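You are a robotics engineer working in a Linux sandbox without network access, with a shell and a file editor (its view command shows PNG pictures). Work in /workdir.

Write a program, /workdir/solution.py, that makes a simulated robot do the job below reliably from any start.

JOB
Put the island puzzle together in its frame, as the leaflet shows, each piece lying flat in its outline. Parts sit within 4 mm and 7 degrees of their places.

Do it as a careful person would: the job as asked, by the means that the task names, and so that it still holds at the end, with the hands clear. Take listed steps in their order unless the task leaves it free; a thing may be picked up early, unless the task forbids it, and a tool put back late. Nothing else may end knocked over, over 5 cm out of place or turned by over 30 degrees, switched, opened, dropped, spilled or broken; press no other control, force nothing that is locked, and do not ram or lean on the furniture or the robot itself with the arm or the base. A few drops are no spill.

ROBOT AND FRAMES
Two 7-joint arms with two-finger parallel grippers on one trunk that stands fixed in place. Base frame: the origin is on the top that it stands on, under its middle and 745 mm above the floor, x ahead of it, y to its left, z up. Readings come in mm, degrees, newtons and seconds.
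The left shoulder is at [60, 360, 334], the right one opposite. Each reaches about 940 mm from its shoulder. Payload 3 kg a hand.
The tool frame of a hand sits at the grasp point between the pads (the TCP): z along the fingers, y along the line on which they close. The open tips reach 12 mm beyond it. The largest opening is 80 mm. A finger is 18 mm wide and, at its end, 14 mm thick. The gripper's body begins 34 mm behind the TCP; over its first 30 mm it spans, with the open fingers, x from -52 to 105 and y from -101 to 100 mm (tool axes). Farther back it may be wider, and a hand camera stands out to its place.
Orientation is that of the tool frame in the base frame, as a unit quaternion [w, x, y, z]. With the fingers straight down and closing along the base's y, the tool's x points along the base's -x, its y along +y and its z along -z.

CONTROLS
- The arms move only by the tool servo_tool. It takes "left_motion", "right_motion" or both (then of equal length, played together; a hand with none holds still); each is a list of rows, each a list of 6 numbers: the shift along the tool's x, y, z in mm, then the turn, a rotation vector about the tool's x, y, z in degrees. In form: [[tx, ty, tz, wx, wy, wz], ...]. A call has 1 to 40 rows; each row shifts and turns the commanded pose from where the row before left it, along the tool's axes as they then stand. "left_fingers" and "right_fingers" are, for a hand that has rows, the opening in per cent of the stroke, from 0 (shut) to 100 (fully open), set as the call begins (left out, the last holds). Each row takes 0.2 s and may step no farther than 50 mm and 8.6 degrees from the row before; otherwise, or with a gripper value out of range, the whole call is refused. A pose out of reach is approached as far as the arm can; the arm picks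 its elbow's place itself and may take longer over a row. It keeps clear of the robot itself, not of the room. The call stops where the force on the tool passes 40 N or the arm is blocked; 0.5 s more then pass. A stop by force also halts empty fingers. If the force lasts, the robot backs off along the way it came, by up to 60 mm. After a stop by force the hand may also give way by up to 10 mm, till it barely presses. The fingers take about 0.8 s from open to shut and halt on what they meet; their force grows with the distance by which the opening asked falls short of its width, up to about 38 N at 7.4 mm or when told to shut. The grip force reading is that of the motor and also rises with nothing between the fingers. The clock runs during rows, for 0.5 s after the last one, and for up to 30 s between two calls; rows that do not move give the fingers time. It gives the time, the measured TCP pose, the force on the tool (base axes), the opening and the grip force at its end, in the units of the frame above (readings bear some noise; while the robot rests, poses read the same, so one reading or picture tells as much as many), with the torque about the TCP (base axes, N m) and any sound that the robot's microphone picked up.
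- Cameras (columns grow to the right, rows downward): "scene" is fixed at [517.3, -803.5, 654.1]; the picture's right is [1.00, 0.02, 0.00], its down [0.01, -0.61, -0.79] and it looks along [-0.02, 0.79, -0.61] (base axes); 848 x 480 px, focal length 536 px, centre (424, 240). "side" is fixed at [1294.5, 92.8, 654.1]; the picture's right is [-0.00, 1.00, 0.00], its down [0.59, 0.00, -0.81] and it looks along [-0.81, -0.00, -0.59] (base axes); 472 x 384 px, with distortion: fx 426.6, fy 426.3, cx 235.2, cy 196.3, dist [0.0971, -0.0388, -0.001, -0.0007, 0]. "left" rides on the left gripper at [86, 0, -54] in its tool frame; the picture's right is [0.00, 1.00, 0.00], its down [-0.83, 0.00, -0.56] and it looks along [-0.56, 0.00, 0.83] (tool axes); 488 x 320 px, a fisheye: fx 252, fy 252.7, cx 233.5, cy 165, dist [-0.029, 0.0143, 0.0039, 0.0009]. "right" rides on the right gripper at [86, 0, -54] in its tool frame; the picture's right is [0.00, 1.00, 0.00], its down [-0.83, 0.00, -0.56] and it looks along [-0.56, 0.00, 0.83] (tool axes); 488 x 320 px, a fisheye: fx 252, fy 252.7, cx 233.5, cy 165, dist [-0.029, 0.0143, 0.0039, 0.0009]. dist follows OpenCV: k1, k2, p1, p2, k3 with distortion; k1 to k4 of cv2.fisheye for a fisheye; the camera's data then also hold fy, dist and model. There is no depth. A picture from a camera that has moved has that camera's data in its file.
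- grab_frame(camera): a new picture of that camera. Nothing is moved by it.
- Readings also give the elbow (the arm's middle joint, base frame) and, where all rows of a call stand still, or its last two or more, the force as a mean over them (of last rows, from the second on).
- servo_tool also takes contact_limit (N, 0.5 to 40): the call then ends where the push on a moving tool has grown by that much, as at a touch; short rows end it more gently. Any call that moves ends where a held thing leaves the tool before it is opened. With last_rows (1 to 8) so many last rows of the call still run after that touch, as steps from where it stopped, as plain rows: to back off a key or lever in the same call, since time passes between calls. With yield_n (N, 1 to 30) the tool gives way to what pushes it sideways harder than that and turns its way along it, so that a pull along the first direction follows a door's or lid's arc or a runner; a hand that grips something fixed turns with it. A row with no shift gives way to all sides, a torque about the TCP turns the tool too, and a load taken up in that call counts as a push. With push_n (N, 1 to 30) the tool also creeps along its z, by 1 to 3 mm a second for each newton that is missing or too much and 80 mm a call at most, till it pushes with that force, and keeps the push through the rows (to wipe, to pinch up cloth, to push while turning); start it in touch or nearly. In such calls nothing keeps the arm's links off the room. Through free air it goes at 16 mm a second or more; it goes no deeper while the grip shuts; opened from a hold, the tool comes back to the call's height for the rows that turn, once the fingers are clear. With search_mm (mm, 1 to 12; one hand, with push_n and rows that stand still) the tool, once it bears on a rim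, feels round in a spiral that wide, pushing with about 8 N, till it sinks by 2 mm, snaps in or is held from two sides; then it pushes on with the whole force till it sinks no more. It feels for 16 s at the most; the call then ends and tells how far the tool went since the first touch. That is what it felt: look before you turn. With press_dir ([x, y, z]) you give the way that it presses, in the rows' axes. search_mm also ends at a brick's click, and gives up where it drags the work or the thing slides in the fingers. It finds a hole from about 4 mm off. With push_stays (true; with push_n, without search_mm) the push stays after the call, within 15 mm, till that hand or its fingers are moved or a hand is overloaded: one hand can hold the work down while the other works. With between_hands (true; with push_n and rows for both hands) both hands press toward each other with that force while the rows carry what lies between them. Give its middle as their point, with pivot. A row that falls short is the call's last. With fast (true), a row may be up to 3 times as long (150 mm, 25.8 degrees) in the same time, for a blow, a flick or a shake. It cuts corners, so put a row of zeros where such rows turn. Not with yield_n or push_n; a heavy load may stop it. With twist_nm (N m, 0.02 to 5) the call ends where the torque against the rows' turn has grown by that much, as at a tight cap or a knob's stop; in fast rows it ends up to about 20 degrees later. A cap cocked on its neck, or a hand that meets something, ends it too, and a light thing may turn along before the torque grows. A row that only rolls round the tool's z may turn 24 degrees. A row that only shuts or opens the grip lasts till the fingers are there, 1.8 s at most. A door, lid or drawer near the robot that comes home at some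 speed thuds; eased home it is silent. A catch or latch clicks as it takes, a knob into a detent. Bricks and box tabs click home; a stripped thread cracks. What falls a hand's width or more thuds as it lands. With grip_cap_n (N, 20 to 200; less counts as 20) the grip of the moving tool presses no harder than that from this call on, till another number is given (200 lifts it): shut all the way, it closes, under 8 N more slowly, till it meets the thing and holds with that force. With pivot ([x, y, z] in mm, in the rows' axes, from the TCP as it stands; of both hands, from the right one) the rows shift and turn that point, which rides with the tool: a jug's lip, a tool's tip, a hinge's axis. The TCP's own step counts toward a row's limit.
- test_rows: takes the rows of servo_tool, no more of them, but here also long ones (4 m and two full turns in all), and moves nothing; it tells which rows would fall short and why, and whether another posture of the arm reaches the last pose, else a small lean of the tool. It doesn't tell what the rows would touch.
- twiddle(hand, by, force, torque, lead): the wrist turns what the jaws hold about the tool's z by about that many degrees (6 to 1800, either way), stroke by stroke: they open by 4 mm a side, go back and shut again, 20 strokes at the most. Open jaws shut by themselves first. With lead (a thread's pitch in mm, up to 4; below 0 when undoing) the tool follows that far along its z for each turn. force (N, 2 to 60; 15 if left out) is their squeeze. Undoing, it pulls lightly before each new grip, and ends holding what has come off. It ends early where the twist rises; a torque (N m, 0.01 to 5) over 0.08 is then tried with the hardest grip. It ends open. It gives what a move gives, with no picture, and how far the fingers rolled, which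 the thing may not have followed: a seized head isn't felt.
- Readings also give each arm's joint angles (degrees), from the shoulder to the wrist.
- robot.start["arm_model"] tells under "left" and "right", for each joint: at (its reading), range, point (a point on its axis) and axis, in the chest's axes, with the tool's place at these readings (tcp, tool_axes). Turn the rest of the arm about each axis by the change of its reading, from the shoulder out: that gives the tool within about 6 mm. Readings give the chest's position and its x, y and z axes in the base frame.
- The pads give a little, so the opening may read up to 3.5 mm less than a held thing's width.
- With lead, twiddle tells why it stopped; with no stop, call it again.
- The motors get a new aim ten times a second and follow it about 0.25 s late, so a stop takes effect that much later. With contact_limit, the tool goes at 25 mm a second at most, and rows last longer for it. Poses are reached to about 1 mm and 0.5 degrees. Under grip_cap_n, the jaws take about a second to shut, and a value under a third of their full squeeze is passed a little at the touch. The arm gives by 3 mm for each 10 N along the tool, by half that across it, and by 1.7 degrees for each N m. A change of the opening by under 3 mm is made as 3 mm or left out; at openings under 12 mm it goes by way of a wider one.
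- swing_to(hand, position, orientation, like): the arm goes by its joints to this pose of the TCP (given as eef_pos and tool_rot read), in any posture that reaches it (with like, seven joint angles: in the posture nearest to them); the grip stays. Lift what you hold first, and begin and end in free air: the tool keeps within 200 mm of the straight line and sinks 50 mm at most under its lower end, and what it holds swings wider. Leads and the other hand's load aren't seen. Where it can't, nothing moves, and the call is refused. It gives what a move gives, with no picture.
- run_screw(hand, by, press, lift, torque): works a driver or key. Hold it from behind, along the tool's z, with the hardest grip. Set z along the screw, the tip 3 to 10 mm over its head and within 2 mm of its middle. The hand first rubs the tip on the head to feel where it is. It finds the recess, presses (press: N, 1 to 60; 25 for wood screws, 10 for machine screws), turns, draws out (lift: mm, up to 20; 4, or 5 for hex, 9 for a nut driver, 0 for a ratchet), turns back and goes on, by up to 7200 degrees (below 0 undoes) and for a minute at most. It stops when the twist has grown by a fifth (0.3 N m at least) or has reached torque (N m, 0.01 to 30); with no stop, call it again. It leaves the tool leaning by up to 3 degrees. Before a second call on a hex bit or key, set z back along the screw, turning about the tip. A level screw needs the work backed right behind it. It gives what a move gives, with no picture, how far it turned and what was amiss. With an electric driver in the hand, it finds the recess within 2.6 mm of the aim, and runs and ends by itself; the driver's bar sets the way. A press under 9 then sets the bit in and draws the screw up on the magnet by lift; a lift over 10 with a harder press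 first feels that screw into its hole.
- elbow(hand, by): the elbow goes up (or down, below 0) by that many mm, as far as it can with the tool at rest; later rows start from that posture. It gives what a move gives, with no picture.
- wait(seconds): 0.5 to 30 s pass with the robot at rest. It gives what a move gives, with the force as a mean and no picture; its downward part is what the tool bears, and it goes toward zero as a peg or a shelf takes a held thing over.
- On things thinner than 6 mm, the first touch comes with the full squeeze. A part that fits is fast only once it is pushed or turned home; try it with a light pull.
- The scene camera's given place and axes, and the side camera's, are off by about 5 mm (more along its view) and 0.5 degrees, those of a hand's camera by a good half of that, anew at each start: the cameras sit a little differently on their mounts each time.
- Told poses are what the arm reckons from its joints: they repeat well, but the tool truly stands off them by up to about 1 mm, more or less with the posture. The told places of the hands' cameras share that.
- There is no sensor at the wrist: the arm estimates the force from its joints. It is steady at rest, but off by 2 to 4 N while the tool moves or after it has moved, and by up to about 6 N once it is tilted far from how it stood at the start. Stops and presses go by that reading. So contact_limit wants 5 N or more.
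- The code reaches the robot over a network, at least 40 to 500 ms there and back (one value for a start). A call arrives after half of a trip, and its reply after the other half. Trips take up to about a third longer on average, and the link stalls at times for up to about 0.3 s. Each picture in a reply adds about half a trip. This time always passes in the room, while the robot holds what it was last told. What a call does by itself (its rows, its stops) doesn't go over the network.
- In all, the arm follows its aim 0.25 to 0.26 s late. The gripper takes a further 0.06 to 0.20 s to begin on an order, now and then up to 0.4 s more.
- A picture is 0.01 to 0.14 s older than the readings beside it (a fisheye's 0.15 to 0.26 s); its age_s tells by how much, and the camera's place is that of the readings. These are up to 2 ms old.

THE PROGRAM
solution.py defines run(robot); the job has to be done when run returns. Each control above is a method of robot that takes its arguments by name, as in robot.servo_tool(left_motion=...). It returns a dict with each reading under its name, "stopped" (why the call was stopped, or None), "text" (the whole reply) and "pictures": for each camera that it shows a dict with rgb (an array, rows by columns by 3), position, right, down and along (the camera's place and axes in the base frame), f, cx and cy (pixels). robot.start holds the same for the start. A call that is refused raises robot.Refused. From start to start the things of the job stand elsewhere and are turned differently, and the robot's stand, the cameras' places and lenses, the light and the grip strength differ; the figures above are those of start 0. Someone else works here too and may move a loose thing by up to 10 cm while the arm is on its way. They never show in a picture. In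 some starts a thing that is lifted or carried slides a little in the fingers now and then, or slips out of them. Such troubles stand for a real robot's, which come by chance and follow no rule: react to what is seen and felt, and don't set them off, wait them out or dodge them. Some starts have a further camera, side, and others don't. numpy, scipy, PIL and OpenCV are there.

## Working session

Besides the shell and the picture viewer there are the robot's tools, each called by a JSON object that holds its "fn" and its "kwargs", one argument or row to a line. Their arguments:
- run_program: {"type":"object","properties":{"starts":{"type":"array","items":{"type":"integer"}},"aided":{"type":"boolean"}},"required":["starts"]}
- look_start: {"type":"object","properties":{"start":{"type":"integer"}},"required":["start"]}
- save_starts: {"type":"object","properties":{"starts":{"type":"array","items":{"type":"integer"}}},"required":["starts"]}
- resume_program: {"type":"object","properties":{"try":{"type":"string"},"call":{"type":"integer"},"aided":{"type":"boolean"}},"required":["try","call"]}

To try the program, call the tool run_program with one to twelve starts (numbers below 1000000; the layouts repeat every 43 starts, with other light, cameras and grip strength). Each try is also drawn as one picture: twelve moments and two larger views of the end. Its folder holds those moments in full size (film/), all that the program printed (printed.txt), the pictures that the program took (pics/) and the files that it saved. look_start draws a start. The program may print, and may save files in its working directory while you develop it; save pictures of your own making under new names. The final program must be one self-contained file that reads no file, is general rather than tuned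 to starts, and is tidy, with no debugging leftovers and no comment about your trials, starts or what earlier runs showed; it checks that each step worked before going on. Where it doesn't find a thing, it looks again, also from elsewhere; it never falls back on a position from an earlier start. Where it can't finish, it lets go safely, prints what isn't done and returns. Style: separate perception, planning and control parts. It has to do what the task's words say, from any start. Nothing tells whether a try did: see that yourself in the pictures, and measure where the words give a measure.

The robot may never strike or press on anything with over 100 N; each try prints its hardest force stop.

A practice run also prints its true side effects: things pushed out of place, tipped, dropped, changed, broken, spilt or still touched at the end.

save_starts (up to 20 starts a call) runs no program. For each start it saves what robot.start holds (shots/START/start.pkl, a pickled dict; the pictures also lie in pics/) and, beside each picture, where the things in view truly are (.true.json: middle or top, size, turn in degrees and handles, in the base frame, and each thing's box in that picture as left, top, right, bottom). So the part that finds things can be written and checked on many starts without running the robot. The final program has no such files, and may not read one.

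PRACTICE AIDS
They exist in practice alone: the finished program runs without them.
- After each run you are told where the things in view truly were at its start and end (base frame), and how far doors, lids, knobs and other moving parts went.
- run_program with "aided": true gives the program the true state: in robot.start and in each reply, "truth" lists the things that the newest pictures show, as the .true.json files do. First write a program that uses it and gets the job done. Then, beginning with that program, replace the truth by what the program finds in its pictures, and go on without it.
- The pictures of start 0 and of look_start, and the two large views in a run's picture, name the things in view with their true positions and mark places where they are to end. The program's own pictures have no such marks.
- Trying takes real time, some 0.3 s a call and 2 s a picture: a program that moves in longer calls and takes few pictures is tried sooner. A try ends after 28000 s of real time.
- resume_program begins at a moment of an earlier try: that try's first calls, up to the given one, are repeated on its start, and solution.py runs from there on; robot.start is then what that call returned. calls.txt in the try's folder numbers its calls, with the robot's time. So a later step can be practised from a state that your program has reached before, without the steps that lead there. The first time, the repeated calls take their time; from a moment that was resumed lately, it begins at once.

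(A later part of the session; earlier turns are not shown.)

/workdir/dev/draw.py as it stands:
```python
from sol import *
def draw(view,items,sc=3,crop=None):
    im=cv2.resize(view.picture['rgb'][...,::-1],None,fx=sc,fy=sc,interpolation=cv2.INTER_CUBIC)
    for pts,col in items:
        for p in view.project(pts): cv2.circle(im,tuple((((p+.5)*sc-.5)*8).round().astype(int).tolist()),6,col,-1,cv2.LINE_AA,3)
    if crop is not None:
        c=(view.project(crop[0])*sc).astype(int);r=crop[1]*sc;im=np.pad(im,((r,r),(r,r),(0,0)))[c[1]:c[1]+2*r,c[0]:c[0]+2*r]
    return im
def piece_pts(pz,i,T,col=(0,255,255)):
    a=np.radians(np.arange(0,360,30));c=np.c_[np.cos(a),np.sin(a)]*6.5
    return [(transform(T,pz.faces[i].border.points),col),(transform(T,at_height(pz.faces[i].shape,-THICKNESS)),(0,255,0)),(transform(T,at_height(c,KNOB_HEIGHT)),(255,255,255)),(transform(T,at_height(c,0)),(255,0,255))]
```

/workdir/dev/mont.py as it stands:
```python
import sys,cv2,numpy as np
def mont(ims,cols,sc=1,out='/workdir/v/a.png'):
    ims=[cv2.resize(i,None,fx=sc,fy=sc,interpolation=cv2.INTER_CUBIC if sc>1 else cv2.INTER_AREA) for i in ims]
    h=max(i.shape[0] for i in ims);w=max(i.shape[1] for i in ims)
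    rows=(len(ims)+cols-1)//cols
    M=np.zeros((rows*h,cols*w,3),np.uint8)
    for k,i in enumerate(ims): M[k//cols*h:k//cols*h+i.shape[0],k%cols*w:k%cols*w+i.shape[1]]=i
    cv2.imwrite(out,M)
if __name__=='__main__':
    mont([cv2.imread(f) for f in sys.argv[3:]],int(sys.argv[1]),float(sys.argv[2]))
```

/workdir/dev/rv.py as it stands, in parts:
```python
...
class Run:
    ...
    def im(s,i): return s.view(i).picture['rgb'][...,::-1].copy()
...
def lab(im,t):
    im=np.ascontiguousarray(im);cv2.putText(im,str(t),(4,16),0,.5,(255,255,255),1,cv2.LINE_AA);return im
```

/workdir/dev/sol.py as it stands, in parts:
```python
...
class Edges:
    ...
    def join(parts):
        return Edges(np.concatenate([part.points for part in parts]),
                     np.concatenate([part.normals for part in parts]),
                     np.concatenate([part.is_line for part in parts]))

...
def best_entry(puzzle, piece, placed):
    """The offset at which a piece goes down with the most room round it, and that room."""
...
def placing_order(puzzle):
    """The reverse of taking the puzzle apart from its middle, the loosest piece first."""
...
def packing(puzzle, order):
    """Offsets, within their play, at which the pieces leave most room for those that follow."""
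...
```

{"fn": "run_program", "kwargs": {
  "starts": [2,8,10,27,30,32]
}}

```text
start 2: the program ran to its end; ended at 1016 s after 446 calls; force stops 0; side effects: none; picture: runs/010_start2/film.png
truly, at the start (base frame, mm): puzzle piece middle [597.0, 301.0, 23.0], turned 25.0 degrees; puzzle piece middle [367.0, -263.0, 23.0], turned -41.0 degrees; puzzle piece middle [308.0, 13.0, 23.0], turned 69.0 degrees; puzzle piece middle [669.0, 222.0, 23.0], turned 11.0 degrees; puzzle piece middle [220.0, -257.0, 18.0], turned -106.0 degrees; puzzle piece middle [469.0, -185.0, 23.0], turned -147.0 degrees; puzzle piece middle [703.0, 341.0, 23.0], turned 48.0 degrees; puzzle piece middle [874.0, 316.0, 23.0], turned 10.0 degrees; puzzle piece middle [189.0, -105.0, 23.0], turned 93.0 degrees; puzzle piece middle [806.0, 389.0, 23.0], turned -40.0 degrees; puzzle piece middle [282.0, -86.0, 23.0], turned 117.0 degrees; puzzle piece middle [593.0, -39.0, 23.0], turned 57.0 degrees; puzzle piece middle [816.0, 187.0, 23.0], turned 126.0 degrees; island puzzle leaflet middle [383.0, 388.0, 133.0], turned 33.0 degrees; puzzle frame middle [509.0, 99.0, 15.0], turned 45.0 degrees; red work board middle [527.0, 81.0, 5.0], turned 45.0 degrees
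truly, at the end (base frame, mm): puzzle piece middle [402.0, 77.0, 28.0], turned 45.0 degrees; puzzle piece middle [442.0, 123.0, 28.0], turned 45.0 degrees; puzzle piece middle [487.0, 154.0, 28.0], turned 45.0 degrees; puzzle piece middle [526.0, 202.0, 28.0], turned 45.0 degrees; puzzle piece middle [448.0, 30.0, 28.0], turned 45.0 degrees; puzzle piece middle [464.0, 77.0, 28.0], turned 45.0 degrees; puzzle piece middle [508.0, 89.0, 28.0], turned 45.0 degrees; puzzle piece middle [542.0, 133.0, 28.0], turned 45.0 degrees; puzzle piece middle [575.0, 169.0, 28.0], turned 45.0 degrees; puzzle piece middle [489.0, -6.0, 28.0], turned 45.0 degrees; puzzle piece middle [523.0, 36.0, 28.0], turned 45.0 degrees; puzzle piece middle [569.0, 74.0, 28.0], turned 45.0 degrees; puzzle piece middle [610.0, 119.0, 28.0], turned 45.0 degrees
Piece 1: it did not arrive with the hand.
Piece 1: the fingers did not get down to its knob.
Piece 1: the fingers did not get down to its knob.
Piece 1: the fingers did not get down to its knob.
Piece 1: the fingers did not get down to its knob.
The puzzle is complete.
robot s 1015.9 real s 1259 views 115 SHORT 5 MISHAP 5 SLID 2 SEEK 0 STAGE 0 worst [1.78 1.36 0.75 0.65]

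start 8: the program ran to its end; ended at 657 s after 379 calls; force stops 0; side effects: none; picture: runs/010_start8/film.png
truly, at the start (base frame, mm): puzzle piece middle [597.0, 230.0, 23.0], turned 25.0 degrees; puzzle piece middle [333.0, -386.0, 23.0], turned -153.0 degrees; puzzle piece middle [308.0, -58.0, 23.0], turned 69.0 degrees; puzzle piece middle [669.0, 151.0, 23.0], turned 11.0 degrees; puzzle piece middle [700.0, -35.0, 23.0], turned 51.0 degrees; puzzle piece middle [194.0, -311.0, 14.0], turned 42.0 degrees; puzzle piece middle [691.0, 349.0, 23.0], turned -27.0 degrees; puzzle piece middle [868.0, 287.0, 21.0], turned -51.0 degrees; puzzle piece middle [189.0, -176.0, 23.0], turned 92.0 degrees; puzzle piece middle [813.0, 176.0, 23.0], turned -122.0 degrees; puzzle piece middle [282.0, -157.0, 23.0], turned 117.0 degrees; puzzle piece middle [382.0, -129.0, 23.0], turned 1.0 degrees; puzzle piece middle [744.0, 77.0, 23.0], turned 53.0 degrees; puzzle frame middle [509.0, 28.0, 15.0], turned 45.0 degrees; red work board middle [527.0, 10.0, 5.0], turned 45.0 degrees; island puzzle leaflet middle [337.0, 276.0, 133.0], turned 42.0 degrees
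truly, at the end (base frame, mm): puzzle piece middle [404.0, 7.0, 28.0], turned 45.0 degrees; puzzle piece middle [444.0, 52.0, 28.0], turned 45.0 degrees; puzzle piece middle [489.0, 84.0, 28.0], turned 45.0 degrees; puzzle piece middle [528.0, 132.0, 28.0], turned 45.0 degrees; puzzle piece middle [450.0, -40.0, 28.0], turned 45.0 degrees; puzzle piece middle [467.0, 6.0, 28.0], turned 45.0 degrees; puzzle piece middle [510.0, 20.0, 28.0], turned 45.0 degrees; puzzle piece middle [544.0, 62.0, 28.0], turned 45.0 degrees; puzzle piece middle [578.0, 98.0, 28.0], turned 45.0 degrees; puzzle piece middle [491.0, -76.0, 28.0], turned 45.0 degrees; puzzle piece middle [525.0, -34.0, 28.0], turned 45.0 degrees; puzzle piece middle [570.0, 4.0, 28.0], turned 45.0 degrees; puzzle piece middle [612.0, 49.0, 28.0], turned 45.0 degrees
The puzzle is complete.
robot s 657.0 real s 898 views 104 SHORT 1 MISHAP 0 SLID 0 SEEK 0 STAGE 0 worst [2.07 1.61 0.6  0.43]

start 10: the program ran to its end; ended at 622 s after 345 calls; force stops 0; side effects: none; picture: runs/010_start10/film.png
truly, at the start (base frame, mm): puzzle piece middle [597.0, 230.0, 23.0], turned 25.0 degrees; puzzle piece middle [332.0, -292.0, 23.0], turned 19.0 degrees; puzzle piece middle [308.0, -58.0, 23.0], turned 69.0 degrees; puzzle piece middle [803.0, 324.0, 23.0], turned -79.0 degrees; puzzle piece middle [462.0, -254.0, 23.0], turned -6.0 degrees; puzzle piece middle [595.0, -129.0, 23.0], turned -17.0 degrees; puzzle piece middle [687.0, 279.0, 23.0], turned 124.0 degrees; puzzle piece middle [846.0, 240.0, 23.0], turned -44.0 degrees; puzzle piece middle [89.0, -69.0, 14.0], turned -45.0 degrees; puzzle piece middle [769.0, 181.0, 23.0], turned 52.0 degrees; puzzle piece middle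 [254.0, -205.0, 23.0], turned 22.0 degrees; puzzle piece middle [382.0, -129.0, 23.0], turned 1.0 degrees; puzzle piece middle [744.0, 77.0, 23.0], turned 53.0 degrees; red work board middle [527.0, 10.0, 5.0], turned 45.0 degrees; puzzle frame middle [509.0, 28.0, 15.0], turned 45.0 degrees; island puzzle leaflet middle [266.0, 256.0, 133.0], turned 38.0 degrees
truly, at the end (base frame, mm): puzzle piece middle [404.0, 6.0, 28.0], turned 45.0 degrees; puzzle piece middle [443.0, 51.0, 28.0], turned 45.0 degrees; puzzle piece middle [488.0, 83.0, 28.0], turned 45.0 degrees; puzzle piece middle [527.0, 131.0, 28.0], turned 45.0 degrees; puzzle piece middle [450.0, -40.0, 28.0], turned 45.0 degrees; puzzle piece middle [466.0, 6.0, 28.0], turned 45.0 degrees; puzzle piece middle [510.0, 18.0, 28.0], turned 45.0 degrees; puzzle piece middle [544.0, 63.0, 28.0], turned 45.0 degrees; puzzle piece middle [577.0, 98.0, 28.0], turned 45.0 degrees; puzzle piece middle [491.0, -76.0, 28.0], turned 45.0 degrees; puzzle piece middle [525.0, -34.0, 28.0], turned 45.0 degrees; puzzle piece middle [571.0, 4.0, 28.0], turned 45.0 degrees; puzzle piece middle [612.0, 49.0, 28.0], turned 45.0 degrees
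The puzzle is complete.
robot s 622.4 real s 845 views 96 SHORT 0 MISHAP 0 SLID 3 SEEK 0 STAGE 0 worst [1.5  1.34 0.86 0.61]

start 27: the program ran to its end; ended at 675 s after 354 calls; force stops 0; side effects: none; picture: runs/010_start27/film.png
truly, at the start (base frame, mm): puzzle piece middle [651.0, 298.0, 23.0], turned -172.0 degrees; puzzle piece middle [219.0, -447.0, 14.0], turned -143.0 degrees; puzzle piece middle [273.0, -93.0, 23.0], turned 69.0 degrees; puzzle piece middle [561.0, 217.0, 23.0], turned 46.0 degrees; puzzle piece middle [600.0, -100.0, 23.0], turned -50.0 degrees; puzzle piece middle [537.0, -193.0, 23.0], turned -71.0 degrees; puzzle piece middle [700.0, 186.0, 23.0], turned -143.0 degrees; puzzle piece middle [840.0, 141.0, 23.0], turned -48.0 degrees; puzzle piece middle [154.0, -212.0, 23.0], turned 92.0 degrees; puzzle piece middle [765.0, 256.0, 23.0], turned 128.0 degrees; puzzle piece middle [246.0, -192.0, 23.0], turned 117.0 degrees; puzzle piece middle [278.0, -315.0, 23.0], turned -63.0 degrees; puzzle piece middle [709.0, 42.0, 23.0], turned 53.0 degrees; island puzzle leaflet middle [348.0, 294.0, 133.0], turned 34.0 degrees; red work board middle [491.0, -25.0, 5.0], turned 45.0 degrees; puzzle frame middle [474.0, -7.0, 15.0], turned 45.0 degrees
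truly, at the end (base frame, mm): puzzle piece middle [368.0, -29.0, 28.0], turned 45.0 degrees; puzzle piece middle [408.0, 16.0, 28.0], turned 45.0 degrees; puzzle piece middle [453.0, 49.0, 28.0], turned 45.0 degrees; puzzle piece middle [492.0, 96.0, 28.0], turned 45.0 degrees; puzzle piece middle [414.0, -75.0, 28.0], turned 45.0 degrees; puzzle piece middle [430.0, -29.0, 28.0], turned 45.0 degrees; puzzle piece middle [472.0, -15.0, 28.0], turned 45.0 degrees; puzzle piece middle [508.0, 26.0, 28.0], turned 45.0 degrees; puzzle piece middle [541.0, 63.0, 28.0], turned 45.0 degrees; puzzle piece middle [455.0, -112.0, 28.0], turned 45.0 degrees; puzzle piece middle [489.0, -69.0, 28.0], turned 45.0 degrees; puzzle piece middle [535.0, -31.0, 28.0], turned 45.0 degrees; puzzle piece middle [576.0, 14.0, 28.0], turned 45.0 degrees
The puzzle is complete.
robot s 674.5 real s 913 views 100 SHORT 0 MISHAP 0 SLID 0 SEEK 0 STAGE 0 worst [1.43 1.82 0.68 0.61]

start 30: the program ran to its end; ended at 636 s after 364 calls; force stops 0; side effects: none; picture: runs/010_start30/film.png
truly, at the start (base frame, mm): puzzle piece middle [597.0, 230.0, 23.0], turned 25.0 degrees; puzzle piece middle [429.0, -290.0, 23.0], turned 97.0 degrees; puzzle piece middle [259.0, -34.0, 23.0], turned 152.0 degrees; puzzle piece middle [669.0, 151.0, 23.0], turned 11.0 degrees; puzzle piece middle [219.0, -363.0, 14.0], turned -38.0 degrees; puzzle piece middle [632.0, -115.0, 23.0], turned 23.0 degrees; puzzle piece middle [870.0, 218.0, 23.0], turned 118.0 degrees; puzzle piece middle [801.0, 308.0, 23.0], turned -5.0 degrees; puzzle piece middle [156.0, -159.0, 23.0], turned -48.0 degrees; puzzle piece middle [660.0, 300.0, 23.0], turned 47.0 degrees; puzzle piece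 middle [282.0, -157.0, 23.0], turned 117.0 degrees; puzzle piece middle [342.0, -362.0, 23.0], turned -36.0 degrees; puzzle piece middle [744.0, 77.0, 23.0], turned 53.0 degrees; red work board middle [527.0, 10.0, 5.0], turned 45.0 degrees; puzzle frame middle [509.0, 28.0, 15.0], turned 45.0 degrees; island puzzle leaflet middle [246.0, 229.0, 133.0], turned 39.0 degrees
truly, at the end (base frame, mm): puzzle piece middle [404.0, 5.0, 28.0], turned 45.0 degrees; puzzle piece middle [444.0, 51.0, 28.0], turned 45.0 degrees; puzzle piece middle [489.0, 83.0, 28.0], turned 45.0 degrees; puzzle piece middle [528.0, 131.0, 28.0], turned 45.0 degrees; puzzle piece middle [449.0, -40.0, 28.0], turned 45.0 degrees; puzzle piece middle [467.0, 5.0, 28.0], turned 45.0 degrees; puzzle piece middle [510.0, 18.0, 28.0], turned 45.0 degrees; puzzle piece middle [544.0, 61.0, 28.0], turned 45.0 degrees; puzzle piece middle [578.0, 97.0, 28.0], turned 45.0 degrees; puzzle piece middle [491.0, -77.0, 28.0], turned 45.0 degrees; puzzle piece middle [525.0, -35.0, 28.0], turned 45.0 degrees; puzzle piece middle [571.0, 3.0, 28.0], turned 45.0 degrees; puzzle piece middle [612.0, 48.0, 28.0], turned 45.0 degrees
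The puzzle is complete.
robot s 636.1 real s 888 views 99 SHORT 0 MISHAP 0 SLID 0 SEEK 0 STAGE 0 worst [2.07 1.67 0.66 0.94]

start 32: the program ran to its end; ended at 907 s after 418 calls; force stops 0; side effects: none; picture: runs/010_start32/film.png
truly, at the start (base frame, mm): puzzle piece middle [531.0, 249.0, 23.0], turned -21.0 degrees; puzzle piece middle [209.0, -378.0, 18.0], turned -122.0 degrees; puzzle piece middle [281.0, -84.0, 23.0], turned 43.0 degrees; puzzle piece middle [598.0, 151.0, 23.0], turned 11.0 degrees; puzzle piece middle [394.0, -210.0, 23.0], turned -9.0 degrees; puzzle piece middle [318.0, -319.0, 23.0], turned 121.0 degrees; puzzle piece middle [600.0, 336.0, 23.0], turned -124.0 degrees; puzzle piece middle [825.0, 216.0, 23.0], turned 75.0 degrees; puzzle piece middle [119.0, -176.0, 23.0], turned 92.0 degrees; puzzle piece middle [650.0, 235.0, 23.0], turned -41.0 degrees; puzzle piece middle [211.0, -157.0, 23.0], turned 117.0 degrees; puzzle piece middle [499.0, -148.0, 23.0], turned -24.0 degrees; puzzle piece middle [704.0, 104.0, 23.0], turned 97.0 degrees; red work board middle [456.0, 11.0, 5.0], turned 45.0 degrees; puzzle frame middle [438.0, 28.0, 15.0], turned 45.0 degrees; island puzzle leaflet middle [255.0, 233.0, 133.0], turned 43.0 degrees
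truly, at the end (base frame, mm): puzzle piece middle [333.0, 6.0, 28.0], turned 45.0 degrees; puzzle piece middle [208.0, -378.0, 18.0], turned -122.0 degrees; puzzle piece middle [417.0, 84.0, 28.0], turned 45.0 degrees; puzzle piece middle [456.0, 132.0, 28.0], turned 45.0 degrees; puzzle piece middle [379.0, -40.0, 28.0], turned 45.0 degrees; puzzle piece middle [395.0, 6.0, 28.0], turned 45.0 degrees; puzzle piece middle [438.0, 21.0, 28.0], turned 45.0 degrees; puzzle piece middle [473.0, 62.0, 28.0], turned 45.0 degrees; puzzle piece middle [506.0, 98.0, 28.0], turned 45.0 degrees; puzzle piece middle [420.0, -76.0, 28.0], turned 45.0 degrees; puzzle piece middle [454.0, -34.0, 28.0], turned 45.0 degrees; puzzle piece middle [499.0, 4.0, 28.0], turned 45.0 degrees; puzzle piece middle [541.0, 49.0, 28.0], turned 45.0 degrees
Piece 5: no arm has a way there.
Piece 5: no arm has a way there.
Piece 5: no arm has a way there.
Piece 5: no arm has a way there.
Piece 5: no arm has a way there.
Piece 5: no arm has a way there.
Piece 5: no arm has a way there.
Piece 5: no arm has a way there.
Piece 5: no arm has a way there.
Piece 5: no arm has a way there.
Piece 5: no arm has a way there.
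Piece 5: no arm has a way there.
Piece 5: no arm has a way there.
Piece 5: no arm has a way there.
Piece 5: no arm has a way there.
Piece 5: no arm has a way there.
Piece 5: no arm has a way there.
Piece 5: no arm has a way there.
Piece 5: no arm has a way there.
Piece 5: no arm has a way there.
Piece 5: no arm has a way there.
Piece 5: no arm has a way there.
Piece 5: no arm has a way there.
Piece 5: no arm has a way there.
Not done: 1 of 13 pieces do not lie in their outlines.
robot s 906.5 real s 1196 views 122 SHORT 0 MISHAP 24 SLID 1 SEEK 0 STAGE 0 worst [1.83 1.54 0.62 0.42]
```

```bash
cd /workdir && grep -n -B6 "MISHAP" runs/010_start2/log.txt | grep -v "framefit\|rec " | cut -c1-260 | head -70; grep -n "SHORT" runs/010_start8/log.txt | cut -c1-300; grep "rec 5" runs/010_start32/log.txt | head; grep -h SLID runs/010_*/log.txt | cut -c1-200
```

```text
105-[  137.8 v16]   move left [596.41 301.43  61.97] err [-0.11 -0.03  0.43] 0.28 F [-2.1, 0.1, 1.0] [-0.09, -0.2, 0.03] 40.0   
106-[  140.6 v16]   move left [596.31 301.44  33.97] err [-0.01 -0.04  0.33] 0.28 F [-1.6, -0.5, 2.1] [0.04, -0.1, -0.07] 40.0 g  
107-[  142.8 v16]   fingers left 0 12.4 40.7 [-1.6, -0.5, 2.1]
108-[  145.2 v16]   move left [596.31 301.44  76.59] err [-0.01  0.06  0.31] 0.35 F [-2.7, 0.5, -1.4] [0.03, 0.08, 0.02] 12.4   
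109-[  145.2 v17]   held  [ 0.59 -0.22 -0.5   0.18  0.56 -0.11] intool [  4.99   0.26 -17.33] 0.84 0.72
110-[  150.6 v17]   move left [402.62  77.56  77.43] err [-0.22  0.04  0.67] 0.08 F [-0.3, 1.6, 1.4] [0.07, 0.14, 0.0] 0.0  SHORT stopped in row 19 (left hand): the held thing left the tool; the commanded pose is now the measured one
111:[  150.6 v17] MISHAP in move_on it did not arrive with the hand
--
443-[  737.0 v86] goto left cost 0.7 of 677 lean 22 
445-[  737.0 v87] known 13
446-[  737.0 v87] approached 1 [402.61  75.14  17.29  44.06   0.12]
447-[  742.4 v87]   move left [403.71  74.84  62.49] err [-0.01  0.26 -0.09] 0.32 F [-2.7, 3.2, 0.1] [-0.18, 0.01, 0.13] 39.6   
448-[  744.8 v87]   move left [403.77  74.82  34.49] err [0.23 0.38 2.51] 0.27 F [-3.1, 1.6, 0.6] [-0.17, -0.12, 0.08] 39.6 g SHORT stopped in row 7 (left hand): the force on the tool changed by as much as was asked; the commanded pose now lies on the row's li
449:[  744.8 v87] MISHAP in move_on the fingers did not get down to its knob
--
456-[  760.6 v88] goto left cost 1.0 of 743 lean 18 
458-[  760.6 v89] known 13
459-[  760.6 v89] approached 1 [402.94  74.82  17.31  44.03   0.16]
460-[  765.9 v89]   move left [404.01  74.52  62.51] err [ 0.19  0.18 -0.01] 0.08 F [-2.7, 1.9, 1.9] [-0.19, -0.05, 0.23] 39.6   
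461-[  768.4 v89]   move left [404.08  74.49  34.51] err [-0.28  0.31  2.29] 0.08 F [-3.1, 1.6, 1.9] [-0.19, -0.21, 0.09] 39.6 g SHORT stopped in row 7 (left hand): the force on the tool changed by as much as was asked; the commanded pose now lies on the row's
462:[  768.4 v89] MISHAP in move_on the fingers did not get down to its knob
--
469-[  784.0 v90] goto left cost 0.9 of 743 lean 18 
471-[  784.0 v91] known 13
472-[  784.0 v91] approached 1 [402.44  73.84  17.29  43.93   0.14]
473-[  789.2 v91]   move left [403.23  73.03  62.49] err [-0.43  0.17  0.51] 0.09 F [-3.2, 1.2, 1.0] [-0.2, -0.14, 0.08] 39.6   
474-[  791.8 v91]   move left [403.27  72.98  34.49] err [ 0.23 -0.28  2.21] 0.09 F [-4.8, 2.7, 3.3] [-0.34, -0.26, 0.12] 39.6 g SHORT stopped in row 7 (left hand): the force on the tool changed by as much as was asked; the commanded pose now lies on the row's
475:[  791.8 v91] MISHAP in move_on the fingers did not get down to its knob
--
482-[  811.6 v92] goto left cost 1.4 of 6078 lean 18 
484-[  811.6 v93] known 13
485-[  811.6 v93] approached 1 [400.98  73.19  17.29  44.11   0.16]
486-[  817.2 v93]   move left [400.94  72.08  62.48] err [-0.04  0.02  0.62] 0.08 F [-2.5, 2.4, 0.9] [-0.38, -0.11, 0.03] 39.6   
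487-[  819.9 v93]   move left [400.95  72.    34.48] err [-0.25 -0.5   2.32] 0.08 F [-4.7, 1.1, 1.3] [-0.07, -0.36, -0.14] 39.6 g SHORT stopped in row 8 (left hand): the force on the tool changed by as much as was asked; the commanded pose now lies on the row'
488:[  819.9 v93] MISHAP in move_on the fingers did not get down to its knob
179:[  209.2 v31]   move left [496.59 -73.65  41.29] err [1.01 0.45 3.01] 0.2 F [1.3, -0.2, 2.2] [0.07, 0.31, 0.07] 12.8 g SHORT stopped in row 11 (left hand): the force on the tool changed by as much as was asked; the commanded pose now lies on the row's line, as far along as the tool got
[  104.2 v13]   rec 5 [ 213. -379.   12. -122.   11.] 0.93 0.64
[  360.7 v54]   held SLID [ 2.64 -0.41  0.07  0.03 -0.28  0.47] intool [ -6.49   0.54 -16.3 ] 0.65 0.67
[  439.0 v66]   held SLID [ 0.4  -0.89 -4.61 -0.31  1.28  2.37] intool [  6.98   0.58 -21.09] 0.89 0.5
[  515.7 v79]   held SLID [-0.01 -0.41 -1.5  -0.65  1.78 -6.36] intool [  5.54   0.46 -18.51] 0.69 0.53
[  466.1 v52]   held SLID [ 0.44 -0.26 -3.1  -0.65 -0.08  2.06] intool [  5.59   0.12 -20.07] 0.83 0.65
[  515.4 v58]   held SLID [-0.27 -0.51 -1.21 -0.61  0.23  6.35] intool [  6.11   0.3  -18.72] 0.81 0.62
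[  330.6 v44]   held SLID [ 0.66 -0.45 -6.24 -0.84  0.66 -3.72] intool [  7.16   0.21 -22.73] 0.77 0.62
```

```bash
cd /workdir && sed -n '111,215p' runs/010_start2/log.txt | grep -v "framefit\|swing\|known" | cut -c1-150 | head -90; echo ...; sed -n '488,520p' runs/010_start2/log.txt | grep -v "framefit\|rec " | cut -c1-200
```

```text
[  150.6 v17] MISHAP in move_on it did not arrive with the hand
[  155.1 v17]   move left [402.4  77.6 115. ] err [-0.1 -0.1  0.4] 0.0 F [-1.4, -0.4, -2.2] [0.03, 0.05, -0.13] 27.2   
[  162.2 v17] goto left cost 0.7 of 424 lean 27 
[  175.8 v18] goto right cost 0.8 of 391 lean 27 
[  175.8 v19]   rec 1 [413.  83.  19.  52.   5.] 0.75 0.6
[  182.6 v19] goto right cost 0.7 of 755 lean 22 
[  182.6 v20]   rec 7 [307.  15.  18.  70.   1.] 0.94 0.52
[  182.6 v20]   rec 1 [413.  84.  20.  52.   2.] 0.81 0.61
[  182.6 v20] approached 1 [412.99  83.31  21.73  51.97   0.14]
[  187.9 v20]   move right [413.14  84.64  66.93] err [0.36 0.06 0.07] 0.25 F [1.8, -2.4, 3.4] [0.46, 0.27, -0.03] 40.0   
[  190.8 v20]   move right [413.16  84.58  38.93] err [0.14 0.02 0.37] 0.25 F [3.5, -1.5, 1.3] [0.32, 0.34, -0.13] 40.0 g  
[  193.0 v20]   fingers right 0 12.4 40.6 [3.5, -1.6, 1.4]
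[  194.9 v20]   move right [413.16  84.58  76.59] err [-0.26 -0.78  0.01] 0.25 F [1.8, -1.8, 0.8] [0.39, 0.16, -0.19] 12.4   
[  194.9 v21]   held  [ 0.46  0.51 -0.81  0.85  0.27 -0.03] intool [  5.1    0.22 -17.66] 0.88 0.58
[  198.2 v21]   move right [401.84  78.67  77.78] err [-0.04 -0.27 -0.08] 0.28 F [1.1, -1.8, 1.7] [0.29, 0.11, -0.1] 12.4   
[  198.2 v22]   held  [ 0. -0. -0. -0.  0.  0.] intool [  5.1    0.22 -17.66] 0.89 0.58
[  198.2 v22] entry 1 [ 2.5 -2.5  0. ] 3.0
[  202.3 v22]   move right [404.78  78.02  52.5 ] err [-0.18 -0.32  0.4 ] 0.04 F [0.2, -1.4, 1.3] [0.31, -0.05, -0.28] 12.4 g  
[  202.3 v23]   held  [ 0. -0. -0. -0.  0.  0.] intool [  5.1    0.22 -17.66] 0.9 0.58
[  202.3 v23] entry 1 [ 2.5 -2.5  0. ] 3.0
[  206.9 v23]   move right [404.5   78.01  41.97] err [-0.1   0.09 -0.17] 0.06 F [2.2, -1.2, 1.8] [0.11, 0.02, -0.28] 12.4 g  
[  206.9 v24]   held  [-0. -0. -0. -0. -0.  0.] intool [  5.1    0.22 -17.66] 0.92 0.58
[  210.7 v24]   move right [400.25  78.01  41.47] err [ 0.15 -0.01  0.33] 0.27 F [3.9, 2.0, 0.2] [-0.15, 0.11, -0.27] 12.4 g  
[  212.7 v24]   move right [400.25  78.01  40.17] err [0.55 0.09 0.23] 0.06 F [3.4, -0.2, 0.2] [-0.01, 0.26, -0.27] 12.4 g  
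[  217.1 v24]   move right [400.25  78.01 115.  ] err [-0.35 -0.21  0.3 ] 0.06 F [0.8, -2.3, -1.0] [0.22, 0.03, -0.12] 27.6   
[  219.5 v25]   seat 1 [ 0.43 -0.24  0.18] want [-0.5  0.5] 0.53 1.0
[  234.0 v25] goto left cost 8.2 of 651 lean -9 
[  234.0 v26]   rec 2 [ 223. -254.   12. -107.    8.] 0.84 0.62
[  234.0 v26] approached 2 [ 222.62 -253.97   12.27 -106.71    8.32]
[  239.3 v26]   move left [ 218.7  -257.76   56.97] err [ 0.    0.36 -0.07] 0.19 F [-1.9, 2.1, 1.8] [-0.14, -0.1, 0.1] 39.6   
[  242.1 v26]   move left [ 221.49 -254.82   29.26] err [-0.09 -0.08  0.24] 0.19 F [-2.1, 0.8, 1.2] [-0.29, -0.2, 0.04] 39.6 g  
[  244.4 v26]   fingers left 0 12.4 40.9 [-2.0, 0.6, 1.3]
[  246.6 v26]   move left [ 221.49 -254.82   76.39] err [0.21 0.32 0.01] 0.19 F [-2.2, -2.0, -2.3] [0.18, -0.02, -0.16] 12.4   
[  246.6 v27]   held  [0.2  0.2  0.38 0.6  0.41 0.82] intool [ -3.53   0.25 -16.56] 0.75 0.61
[  254.0 v27]   move left [443.34  27.08  76.28] err [ 0.06  0.12 -0.48] 0.18 F [-2.5, 1.2, 0.0] [-0.13, -0.22, -0.12] 12.4   
[  254.0 v28]   held  [-0. -0. -0. -0. -0.  0.] intool [ -3.53   0.25 -16.56] 0.76 0.61
[  254.0 v28] entry 2 [ 2.5  -2.53  0.  ] 3.0
[  257.9 v28]   move left [448.12  27.12  50.99] err [ 0.28 -0.02 -0.09] 0.26 F [-1.7, 1.6, 0.8] [-0.24, 0.04, 0.07] 12.4 g  
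[  257.9 v29]   held  [-0. -0. -0. -0. -0.  0.] intool [ -3.53   0.25 -16.56] 0.76 0.61
[  257.9 v29] entry 2 [ 2.5  -2.53  0.  ] 3.0
[  262.6 v29]   move left [448.07  27.12  40.44] err [ 0.43 -0.42 -0.14] 0.23 F [-1.2, 1.7, -0.4] [-0.14, -0.01, -0.14] 12.4 g  
[  262.6 v30]   held  [-0.  0. -0.  0. -0. -0.] intool [ -3.53   0.25 -16.56] 0.77 0.61
[  266.1 v30]   move left [444.25  26.74  39.94] err [ 1.05  0.36 -0.14] 0.12 F [0.8, 1.7, 0.0] [0.11, -0.03, 0.06] 12.4 g  
[  268.2 v30]   move left [444.25  26.74  38.64] err [1.05 0.16 0.16] 0.23 F [-0.8, 1.0, -0.6] [-0.13, -0.07, -0.03] 12.4 g  
[  272.6 v30]   move left [444.25  26.74 115.  ] err [0.75 0.46 0.3 ] 0.13 F [-2.6, 1.7, -2.5] [-0.1, -0.28, -0.33] 27.6   
[  275.1 v31]   seat 2 [ 0.31 -0.22 -1.09] want [-0.5  -0.14] 0.61 1.0
[  285.6 v31] goto left cost 2.9 of 112 lean 18 
[  285.6 v32]   rec 0 [803. 389.  17. -40.   1.] 0.86 0.64
[  285.6 v32] approached 0 [803.16 389.04  16.89 -40.19   0.12]
[  291.5 v32]   move left [803.35 387.76  62.08] err [-0.15 -0.06  0.52] 0.42 F [-2.2, 0.6, 0.3] [0.0, 0.0, -0.06] 40.0   
[  294.3 v32]   move left [803.3  387.79  34.08] err [0.   0.01 0.62] 0.42 F [-3.7, 2.2, 1.3] [-0.07, -0.2, 0.01] 40.0 g  
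[  296.4 v32]   fingers left 0 12.4 41.2 [-3.8, 2.2, 1.2]
[  298.7 v32]   move left [803.3  387.79  76.59] err [0.3  0.01 0.41] 0.35 F [-3.3, 1.5, -1.3] [-0.06, -0.24, -0.11] 12.4   
[  298.7 v33]   held  [ 0.59 -0.2  -0.3  -0.39  0.41 -0.08] intool [  4.93   0.27 -17.34] 0.89 0.6
[  306.8 v33]   move left [491.18 -10.22  77.41] err [-0.58  0.52  0.69] 0.51 F [-2.3, 0.5, -0.1] [0.03, 0.12, -0.01] 12.4   
[  306.8 v34]   held  [ 0. -0.  0.  0. -0. -0.] intool [  4.93   0.27 -17.34] 0.81 0.6
[  306.8 v34] entry 0 [8.   0.77 0.  ] 1.2695000918527226
[  311.2 v34]   move left [496.84  -3.29  51.76] err [-0.04  0.19  1.14] 0.35 F [-2.7, 1.7, 0.7] [0.02, -0.22, 0.14] 12.4 g  
[  311.2 v35]   held  [ 0. -0. -0.  0.  0.  0.] intool [  4.93   0.27 -17.34] 0.79 0.6
[  311.2 v35] entry 0 [8.   0.83 0.  ] 1.3303690957300223
[  315.8 v35]   move left [496.91  -2.76  41.17] err [ 0.09 -0.04  1.33] 0.43 F [-0.8, 2.0, 0.3] [-0.16, -0.1, 0.08] 12.4 g  
[  315.8 v36]   held  [ 0. -0. -0.  0.  0.  0.] intool [  4.93   0.27 -17.34] 0.81 0.6
[  320.2 v36]   move left [491.92  -9.81  40.67] err [ 0.08 -0.09  0.43] 0.43 F [-2.4, 2.5, 0.1] [-0.14, -0.03, -0.08] 12.4 g  
[  322.2 v36]   move left [491.93  -9.81  39.37] err [ 0.27 -0.09  0.73] 0.43 F [-3.0, 2.2, 1.0] [-0.29, -0.18, 0.06] 12.4 g  
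[  326.6 v36]   move left [491.93  -9.81 115.  ] err [0.27 0.31 0.4 ] 0.23 F [-3.3, 0.3, -2.0] [0.05, -0.13, -0.19] 27.2   
[  329.1 v37]   seat 0 [-0.37 -0.3   0.05] want [-0.5 -0.5] 0.58 1.0
[  335.7 v37] goto left cost 1.4 of 457 lean 18 
[  335.7 v38]   rec 12 [ 190. -103.   19.   92.    2.] 0.88 0.57
[  335.7 v38]   rec 4 [284. -86.  18. 117.   1.] 0.89 0.53
[  335.7 v38]   rec 7 [309.  13.  17.  69.   0.] 0.95 0.51
[  335.7 v38] approached 4 [284.69 -85.9   17.14 116.69   0.04]
[  342.1 v38]   move left [285.83 -86.28  62.33] err [ 0.27  0.18 -0.23] 0.21 F [-4.4, 0.4, 0.6] [0.05, -0.31, 0.04] 40.0   
...
[  819.9 v93] MISHAP in move_on the fingers did not get down to its knob
[  822.5 v93]   move left [400.7  71.5 115. ] err [-0.3  0.6 -0.2] 0.0 F [-3.9, 3.0, -1.9] [-0.27, -0.19, -0.25] 39.6   
[  829.4 v93]   swing left 1 [544.97  60.78 196.84] [ 36.7  27.9  -3.6  97.3  -4.   81.1 -10.8] dq 0.2
[  829.4 v93] goto left cost 0.6 of 421 lean 27 
[  842.2 v94]   swing left 1 [344.69 319.99 670.23] [  8.5 -35.1  -0.3 100.1  -0.2 115.  -44.8] dq 0.5
[  849.9 v94]   swing right 1 [400.06  72.53  89.48] [  58.2   22.7   -6.6  137.9   -5.5    1.7 -166.1] dq 4.9
[  849.9 v94] goto right cost 1.7 of 6112 lean 18 
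[  849.9 v95] known 13
[  849.9 v95] approached 1 [399.64  74.85  21.73  43.88   0.15]
[  855.5 v95]   move right [398.65  73.93  66.92] err [ 0.15 -0.23 -0.12] 0.27 F [-1.1, 0.3, 0.2] [0.0, 0.05, -0.09] 39.6   
[  858.5 v95]   move right [398.71  73.97  38.92] err [ 0.19  0.03 -0.02] 0.27 F [-1.8, 0.6, 0.3] [-0.31, -0.08, -0.02] 39.6 g  
[  860.8 v95]   fingers right 0 12.4 40.7 [-0.2, -0.9, -0.1]
[  862.7 v95]   move right [398.71  73.97  76.59] err [0.39 0.13 0.31] 0.28 F [-0.6, 1.5, -0.1] [-0.31, -0.2, -0.18] 12.4   
[  862.7 v96]   held  [-0.52 -0.06 -0.83  0.18 -0.69  0.59] intool [  5.01   0.06 -17.3 ] 0.8 0.5
[  866.0 v96]   move right [400.64  76.79  77.41] err [ 0.06 -0.19  0.29] 0.11 F [1.3, 0.7, 0.7] [-0.34, 0.18, -0.11] 12.4   
[  866.0 v97]   held  [ 0. -0. -0. -0. -0. -0.] intool [  5.01   0.06 -17.3 ] 0.79 0.5
[  866.0 v97] entry 1 [ 0.6  -0.62  0.  ] 1.102367463914224
[  870.0 v97]   move right [399.94  75.43  51.66] err [0.26 0.17 0.64] 0.12 F [-0.6, 1.5, 0.8] [-0.23, -0.12, -0.03] 12.4 g  
[  870.0 v98]   held  [ 0. -0. -0.  0. -0.  0.] intool [  5.01   0.06 -17.3 ] 0.84 0.5
[  870.0 v98] entry 1 [ 0.61 -0.55  0.  ] 1.0545613354469212
[  874.6 v98]   move right [399.84  75.5   41.31] err [0.66 0.3  0.59] 0.15 F [0.5, -0.9, 1.2] [0.11, 0.14, 0.06] 12.4 g  
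[  874.6 v99]   held  [ 0.  0. -0.  0.  0.  0.] intool [  5.01   0.06 -17.3 ] 0.85 0.5
[  877.8 v99]   move right [398.19  75.25  40.8 ] err [0.61 0.05 0.6 ] 0.08 F [1.0, 0.8, 1.5] [-0.11, 0.13, 0.03] 12.4 g  
[  879.8 v99]   move right [398.19  75.25  39.5 ] err [0.81 0.15 0.6 ] 0.15 F [0.9, -0.8, 1.1] [0.09, 0.09, 0.18] 12.4 g  
[  884.3 v99]   move right [398.19  75.25 115.  ] err [0.11 0.05 0.5 ] 0.15 F [0.7, 0.3, 0.9] [-0.15, 0.04, -0.24] 27.6   
```

```bash
cd /workdir/dev && python - <<'E'
from rv import *
R=Run(10,2)
mont([lab(R.im(i),i) for i in (17,18,19,20,87,89)],3)
E
```

```text
(no output)
```

View /workdir/v/a.png

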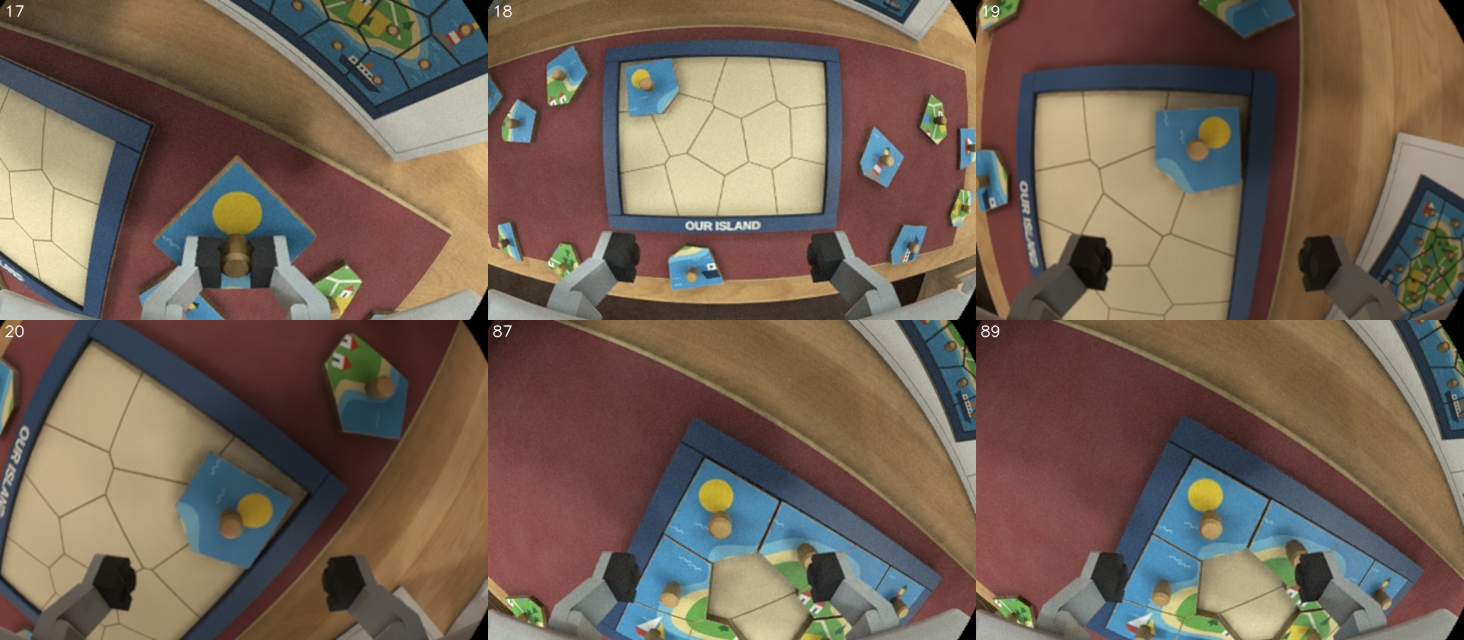

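```bash
cd /workdir && grep -n "entry\|seat " runs/010_start2/log.txt | sed -n '25,50p' | cut -c1-120; cd dev; python - <<'E'
from rv import *
for st in (2,8,10,27,30,32):
    R=Run(10,st);order=placing_order(R.pz);pk=packing(R.pz,order)
    seen=set();out=[]
    for i,d in enumerate(R.V):
        n=len(d['placed'])
        if n in seen or n==13 or 'held' not in d: continue
        seen.add(n);p=d['held'][0]
        out.append((p,round(best_entry(R.pz,p,d['placed'])[1],2),round(best_entry(R.pz,p,{k:pk[k] for k in d['placed']})[1],2)))
    print(st,' '.join(f'{p}:{a}/{b}' for p,a,b in out))
R=Run(10,2);order=placing_order(R.pz);pk=packing(R.pz,order);d=R.V[86];print(order)
for k in d['placed']: print(k,d['placed'][k],pk[k])
E
```

```text
368:[  609.0 v70] entry 5 [ 2.62 -2.5   0.  ] 3.0
373:[  612.8 v71] entry 5 [ 2.59 -2.5   0.  ] 3.0
381:[  629.8 v73]   seat 5 [ 0.22 -0.04 -0.06] want [0.47 0.5 ] 0.71 1.0
396:[  654.2 v76] entry 7 [-0.29 -8.    0.  ] 2.701487673147739
401:[  658.4 v77] entry 7 [-0.25 -8.    0.  ] 2.6176451346223617
409:[  676.1 v79]   seat 7 [-0.16  0.37 -0.33] want [0.31 0.5 ] 0.7 1.0
424:[  704.0 v82] entry 9 [-1.25 -0.42  0.  ] 1.0597416985109431
429:[  708.1 v83] entry 9 [-1.47 -0.47  0.  ] 0.9994243625545647
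437:[  724.5 v85]   seat 9 [ 0.37 -1.44  0.15] want [-0.12 -1.5 ] 0.77 1.0
509:[  866.0 v97] entry 1 [ 0.6  -0.62  0.  ] 1.102367463914224
514:[  870.0 v98] entry 1 [ 0.61 -0.55  0.  ] 1.0545613354469212
522:[  886.7 v100]   seat 1 [ 1.02 -0.13  0.24] want [-0.5  0.5] 0.63 1.0
537:[  916.1 v103] entry 3 [ 0.55 -0.15  0.  ] 0.6807126910473108
542:[  920.5 v104] entry 3 [ 0.54 -0.13  0.  ] 0.703536086396058
550:[  937.6 v106]   seat 3 [-1.44  0.99 -0.12] want [-1.5  0.9] 0.86 1.0
566:[  973.2 v109] entry 6 [-1.56  0.52  0.  ] 1.0935981142947029
571:[  977.2 v110] entry 6 [-1.54  0.53  0.  ] 1.0895133056879005
579:[  993.9 v112]   seat 6 [-0.17 -0.37  0.19] want [0. 0.] 0.9 1.0
584:[  999.1 v113]   seat 2 [-0.15 -0.64 -0.45] want [-0.5  -0.14] 0.84 1.0
586:[  999.1 v113]   seat 0 [-0.6  -0.54  0.6 ] want [-0.5 -0.5] 0.76 1.0
588:[  999.1 v113]   seat 4 [-1.96 -0.29  0.17] want [-0.67 -0.5 ] 0.92 1.0
590:[  999.1 v113]   seat 8 [-1.58 -0.7   0.65] want [-1.5 -0.5] 0.9 1.0
592:[  999.1 v113]   seat 11 [ 0.26 -0.55 -0.18] want [ 0.5 -0.5] 0.87 1.0
594:[  999.1 v113]   seat 12 [ 0.08 -0.41  0.03] want [ 0.5 -1.5] 0.86 1.0
596:[  999.1 v113]   seat 10 [-0.21 -0.18  0.02] want [0.5 0.5] 0.78 1.0
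598:[  999.1 v113]   seat 5 [ 0.3  -0.04  0.41] want [0.47 0.5 ] 0.79 1.0
2 1:3.0/3.0 2:3.0/3.0 0:1.15/1.51 4:3.0/3.0 8:3.0/3.0 11:2.48/2.15 12:3.0/3.0 10:1.83/2.25 5:3.0/3.0 7:2.86/3.0 9:1.08/1.51 3:0.64/1.51 6:1.08/1.6
8 2:3.0/3.0 1:3.0/3.0 0:1.29/1.51 4:3.0/3.0 8:3.0/3.0 11:2.43/2.15 12:3.0/3.0 10:2.35/2.25 5:3.0/3.0 7:3.0/3.0 9:1.18/1.51 3:1.08/1.51 6:1.25/1.6
10 2:3.0/3.0 1:3.0/3.0 0:1.27/1.51 4:3.0/3.0 8:3.0/3.0 11:1.95/2.15 12:3.0/3.0 10:2.07/2.25 5:3.0/3.0 7:3.0/3.0 9:1.03/1.51 3:0.97/1.51 6:1.29/1.6
27 1:3.0/3.0 0:3.0/3.0 2:1.31/1.51 4:3.0/3.0 8:3.0/3.0 11:1.65/2.15 12:3.0/3.0 10:2.39/2.25 5:3.0/3.0 7:2.68/3.0 9:0.78/1.51 3:0.82/1.51 6:1.44/1.6
30 0:3.0/3.0 2:3.0/3.0 1:1.71/1.51 4:3.0/3.0 8:3.0/3.0 11:2.25/2.15 12:3.0/3.0 10:2.24/2.25 5:3.0/3.0 7:2.91/3.0 9:1.31/1.51 3:1.1/1.51 6:1.34/1.6
32 2:3.0/3.0 1:3.0/3.0 0:1.43/1.51 4:3.0/3.0 8:3.0/3.0 11:2.26/2.15 12:3.0/3.0 10:2.33/2.25 7:3.0/3.0 9:1.24/1.51 3:1.11/1.51 6:1.29/1.6
[1, 2, 0, 4, 8, 11, 12, 10, 5, 7, 9, 3, 6]
2 [-0.25 -0.48 -0.47] [-0.5  -0.14  0.  ]
0 [-0.27 -0.17  0.08] [-0.5 -0.5  0. ]
4 [-1.63 -0.15 -0.14] [-0.67 -0.5   0.  ]
8 [-2.63 -0.16  0.13] [-1.5 -0.5  0. ]
11 [ 0.02 -0.23  0.22] [ 0.5 -0.5  0. ]
12 [-0.24 -0.67  0.47] [ 0.5 -1.5  0. ]
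10 [-0.49  0.06  0.06] [0.5 0.5 0. ]
5 [ 0.4   0.29 -0.05] [0.47 0.5  0.  ]
7 [-0.61  0.18 -0.3 ] [0.31 0.5  0.  ]
9 [ 0.37 -1.44  0.15] [-0.12 -1.5   0.  ]
```

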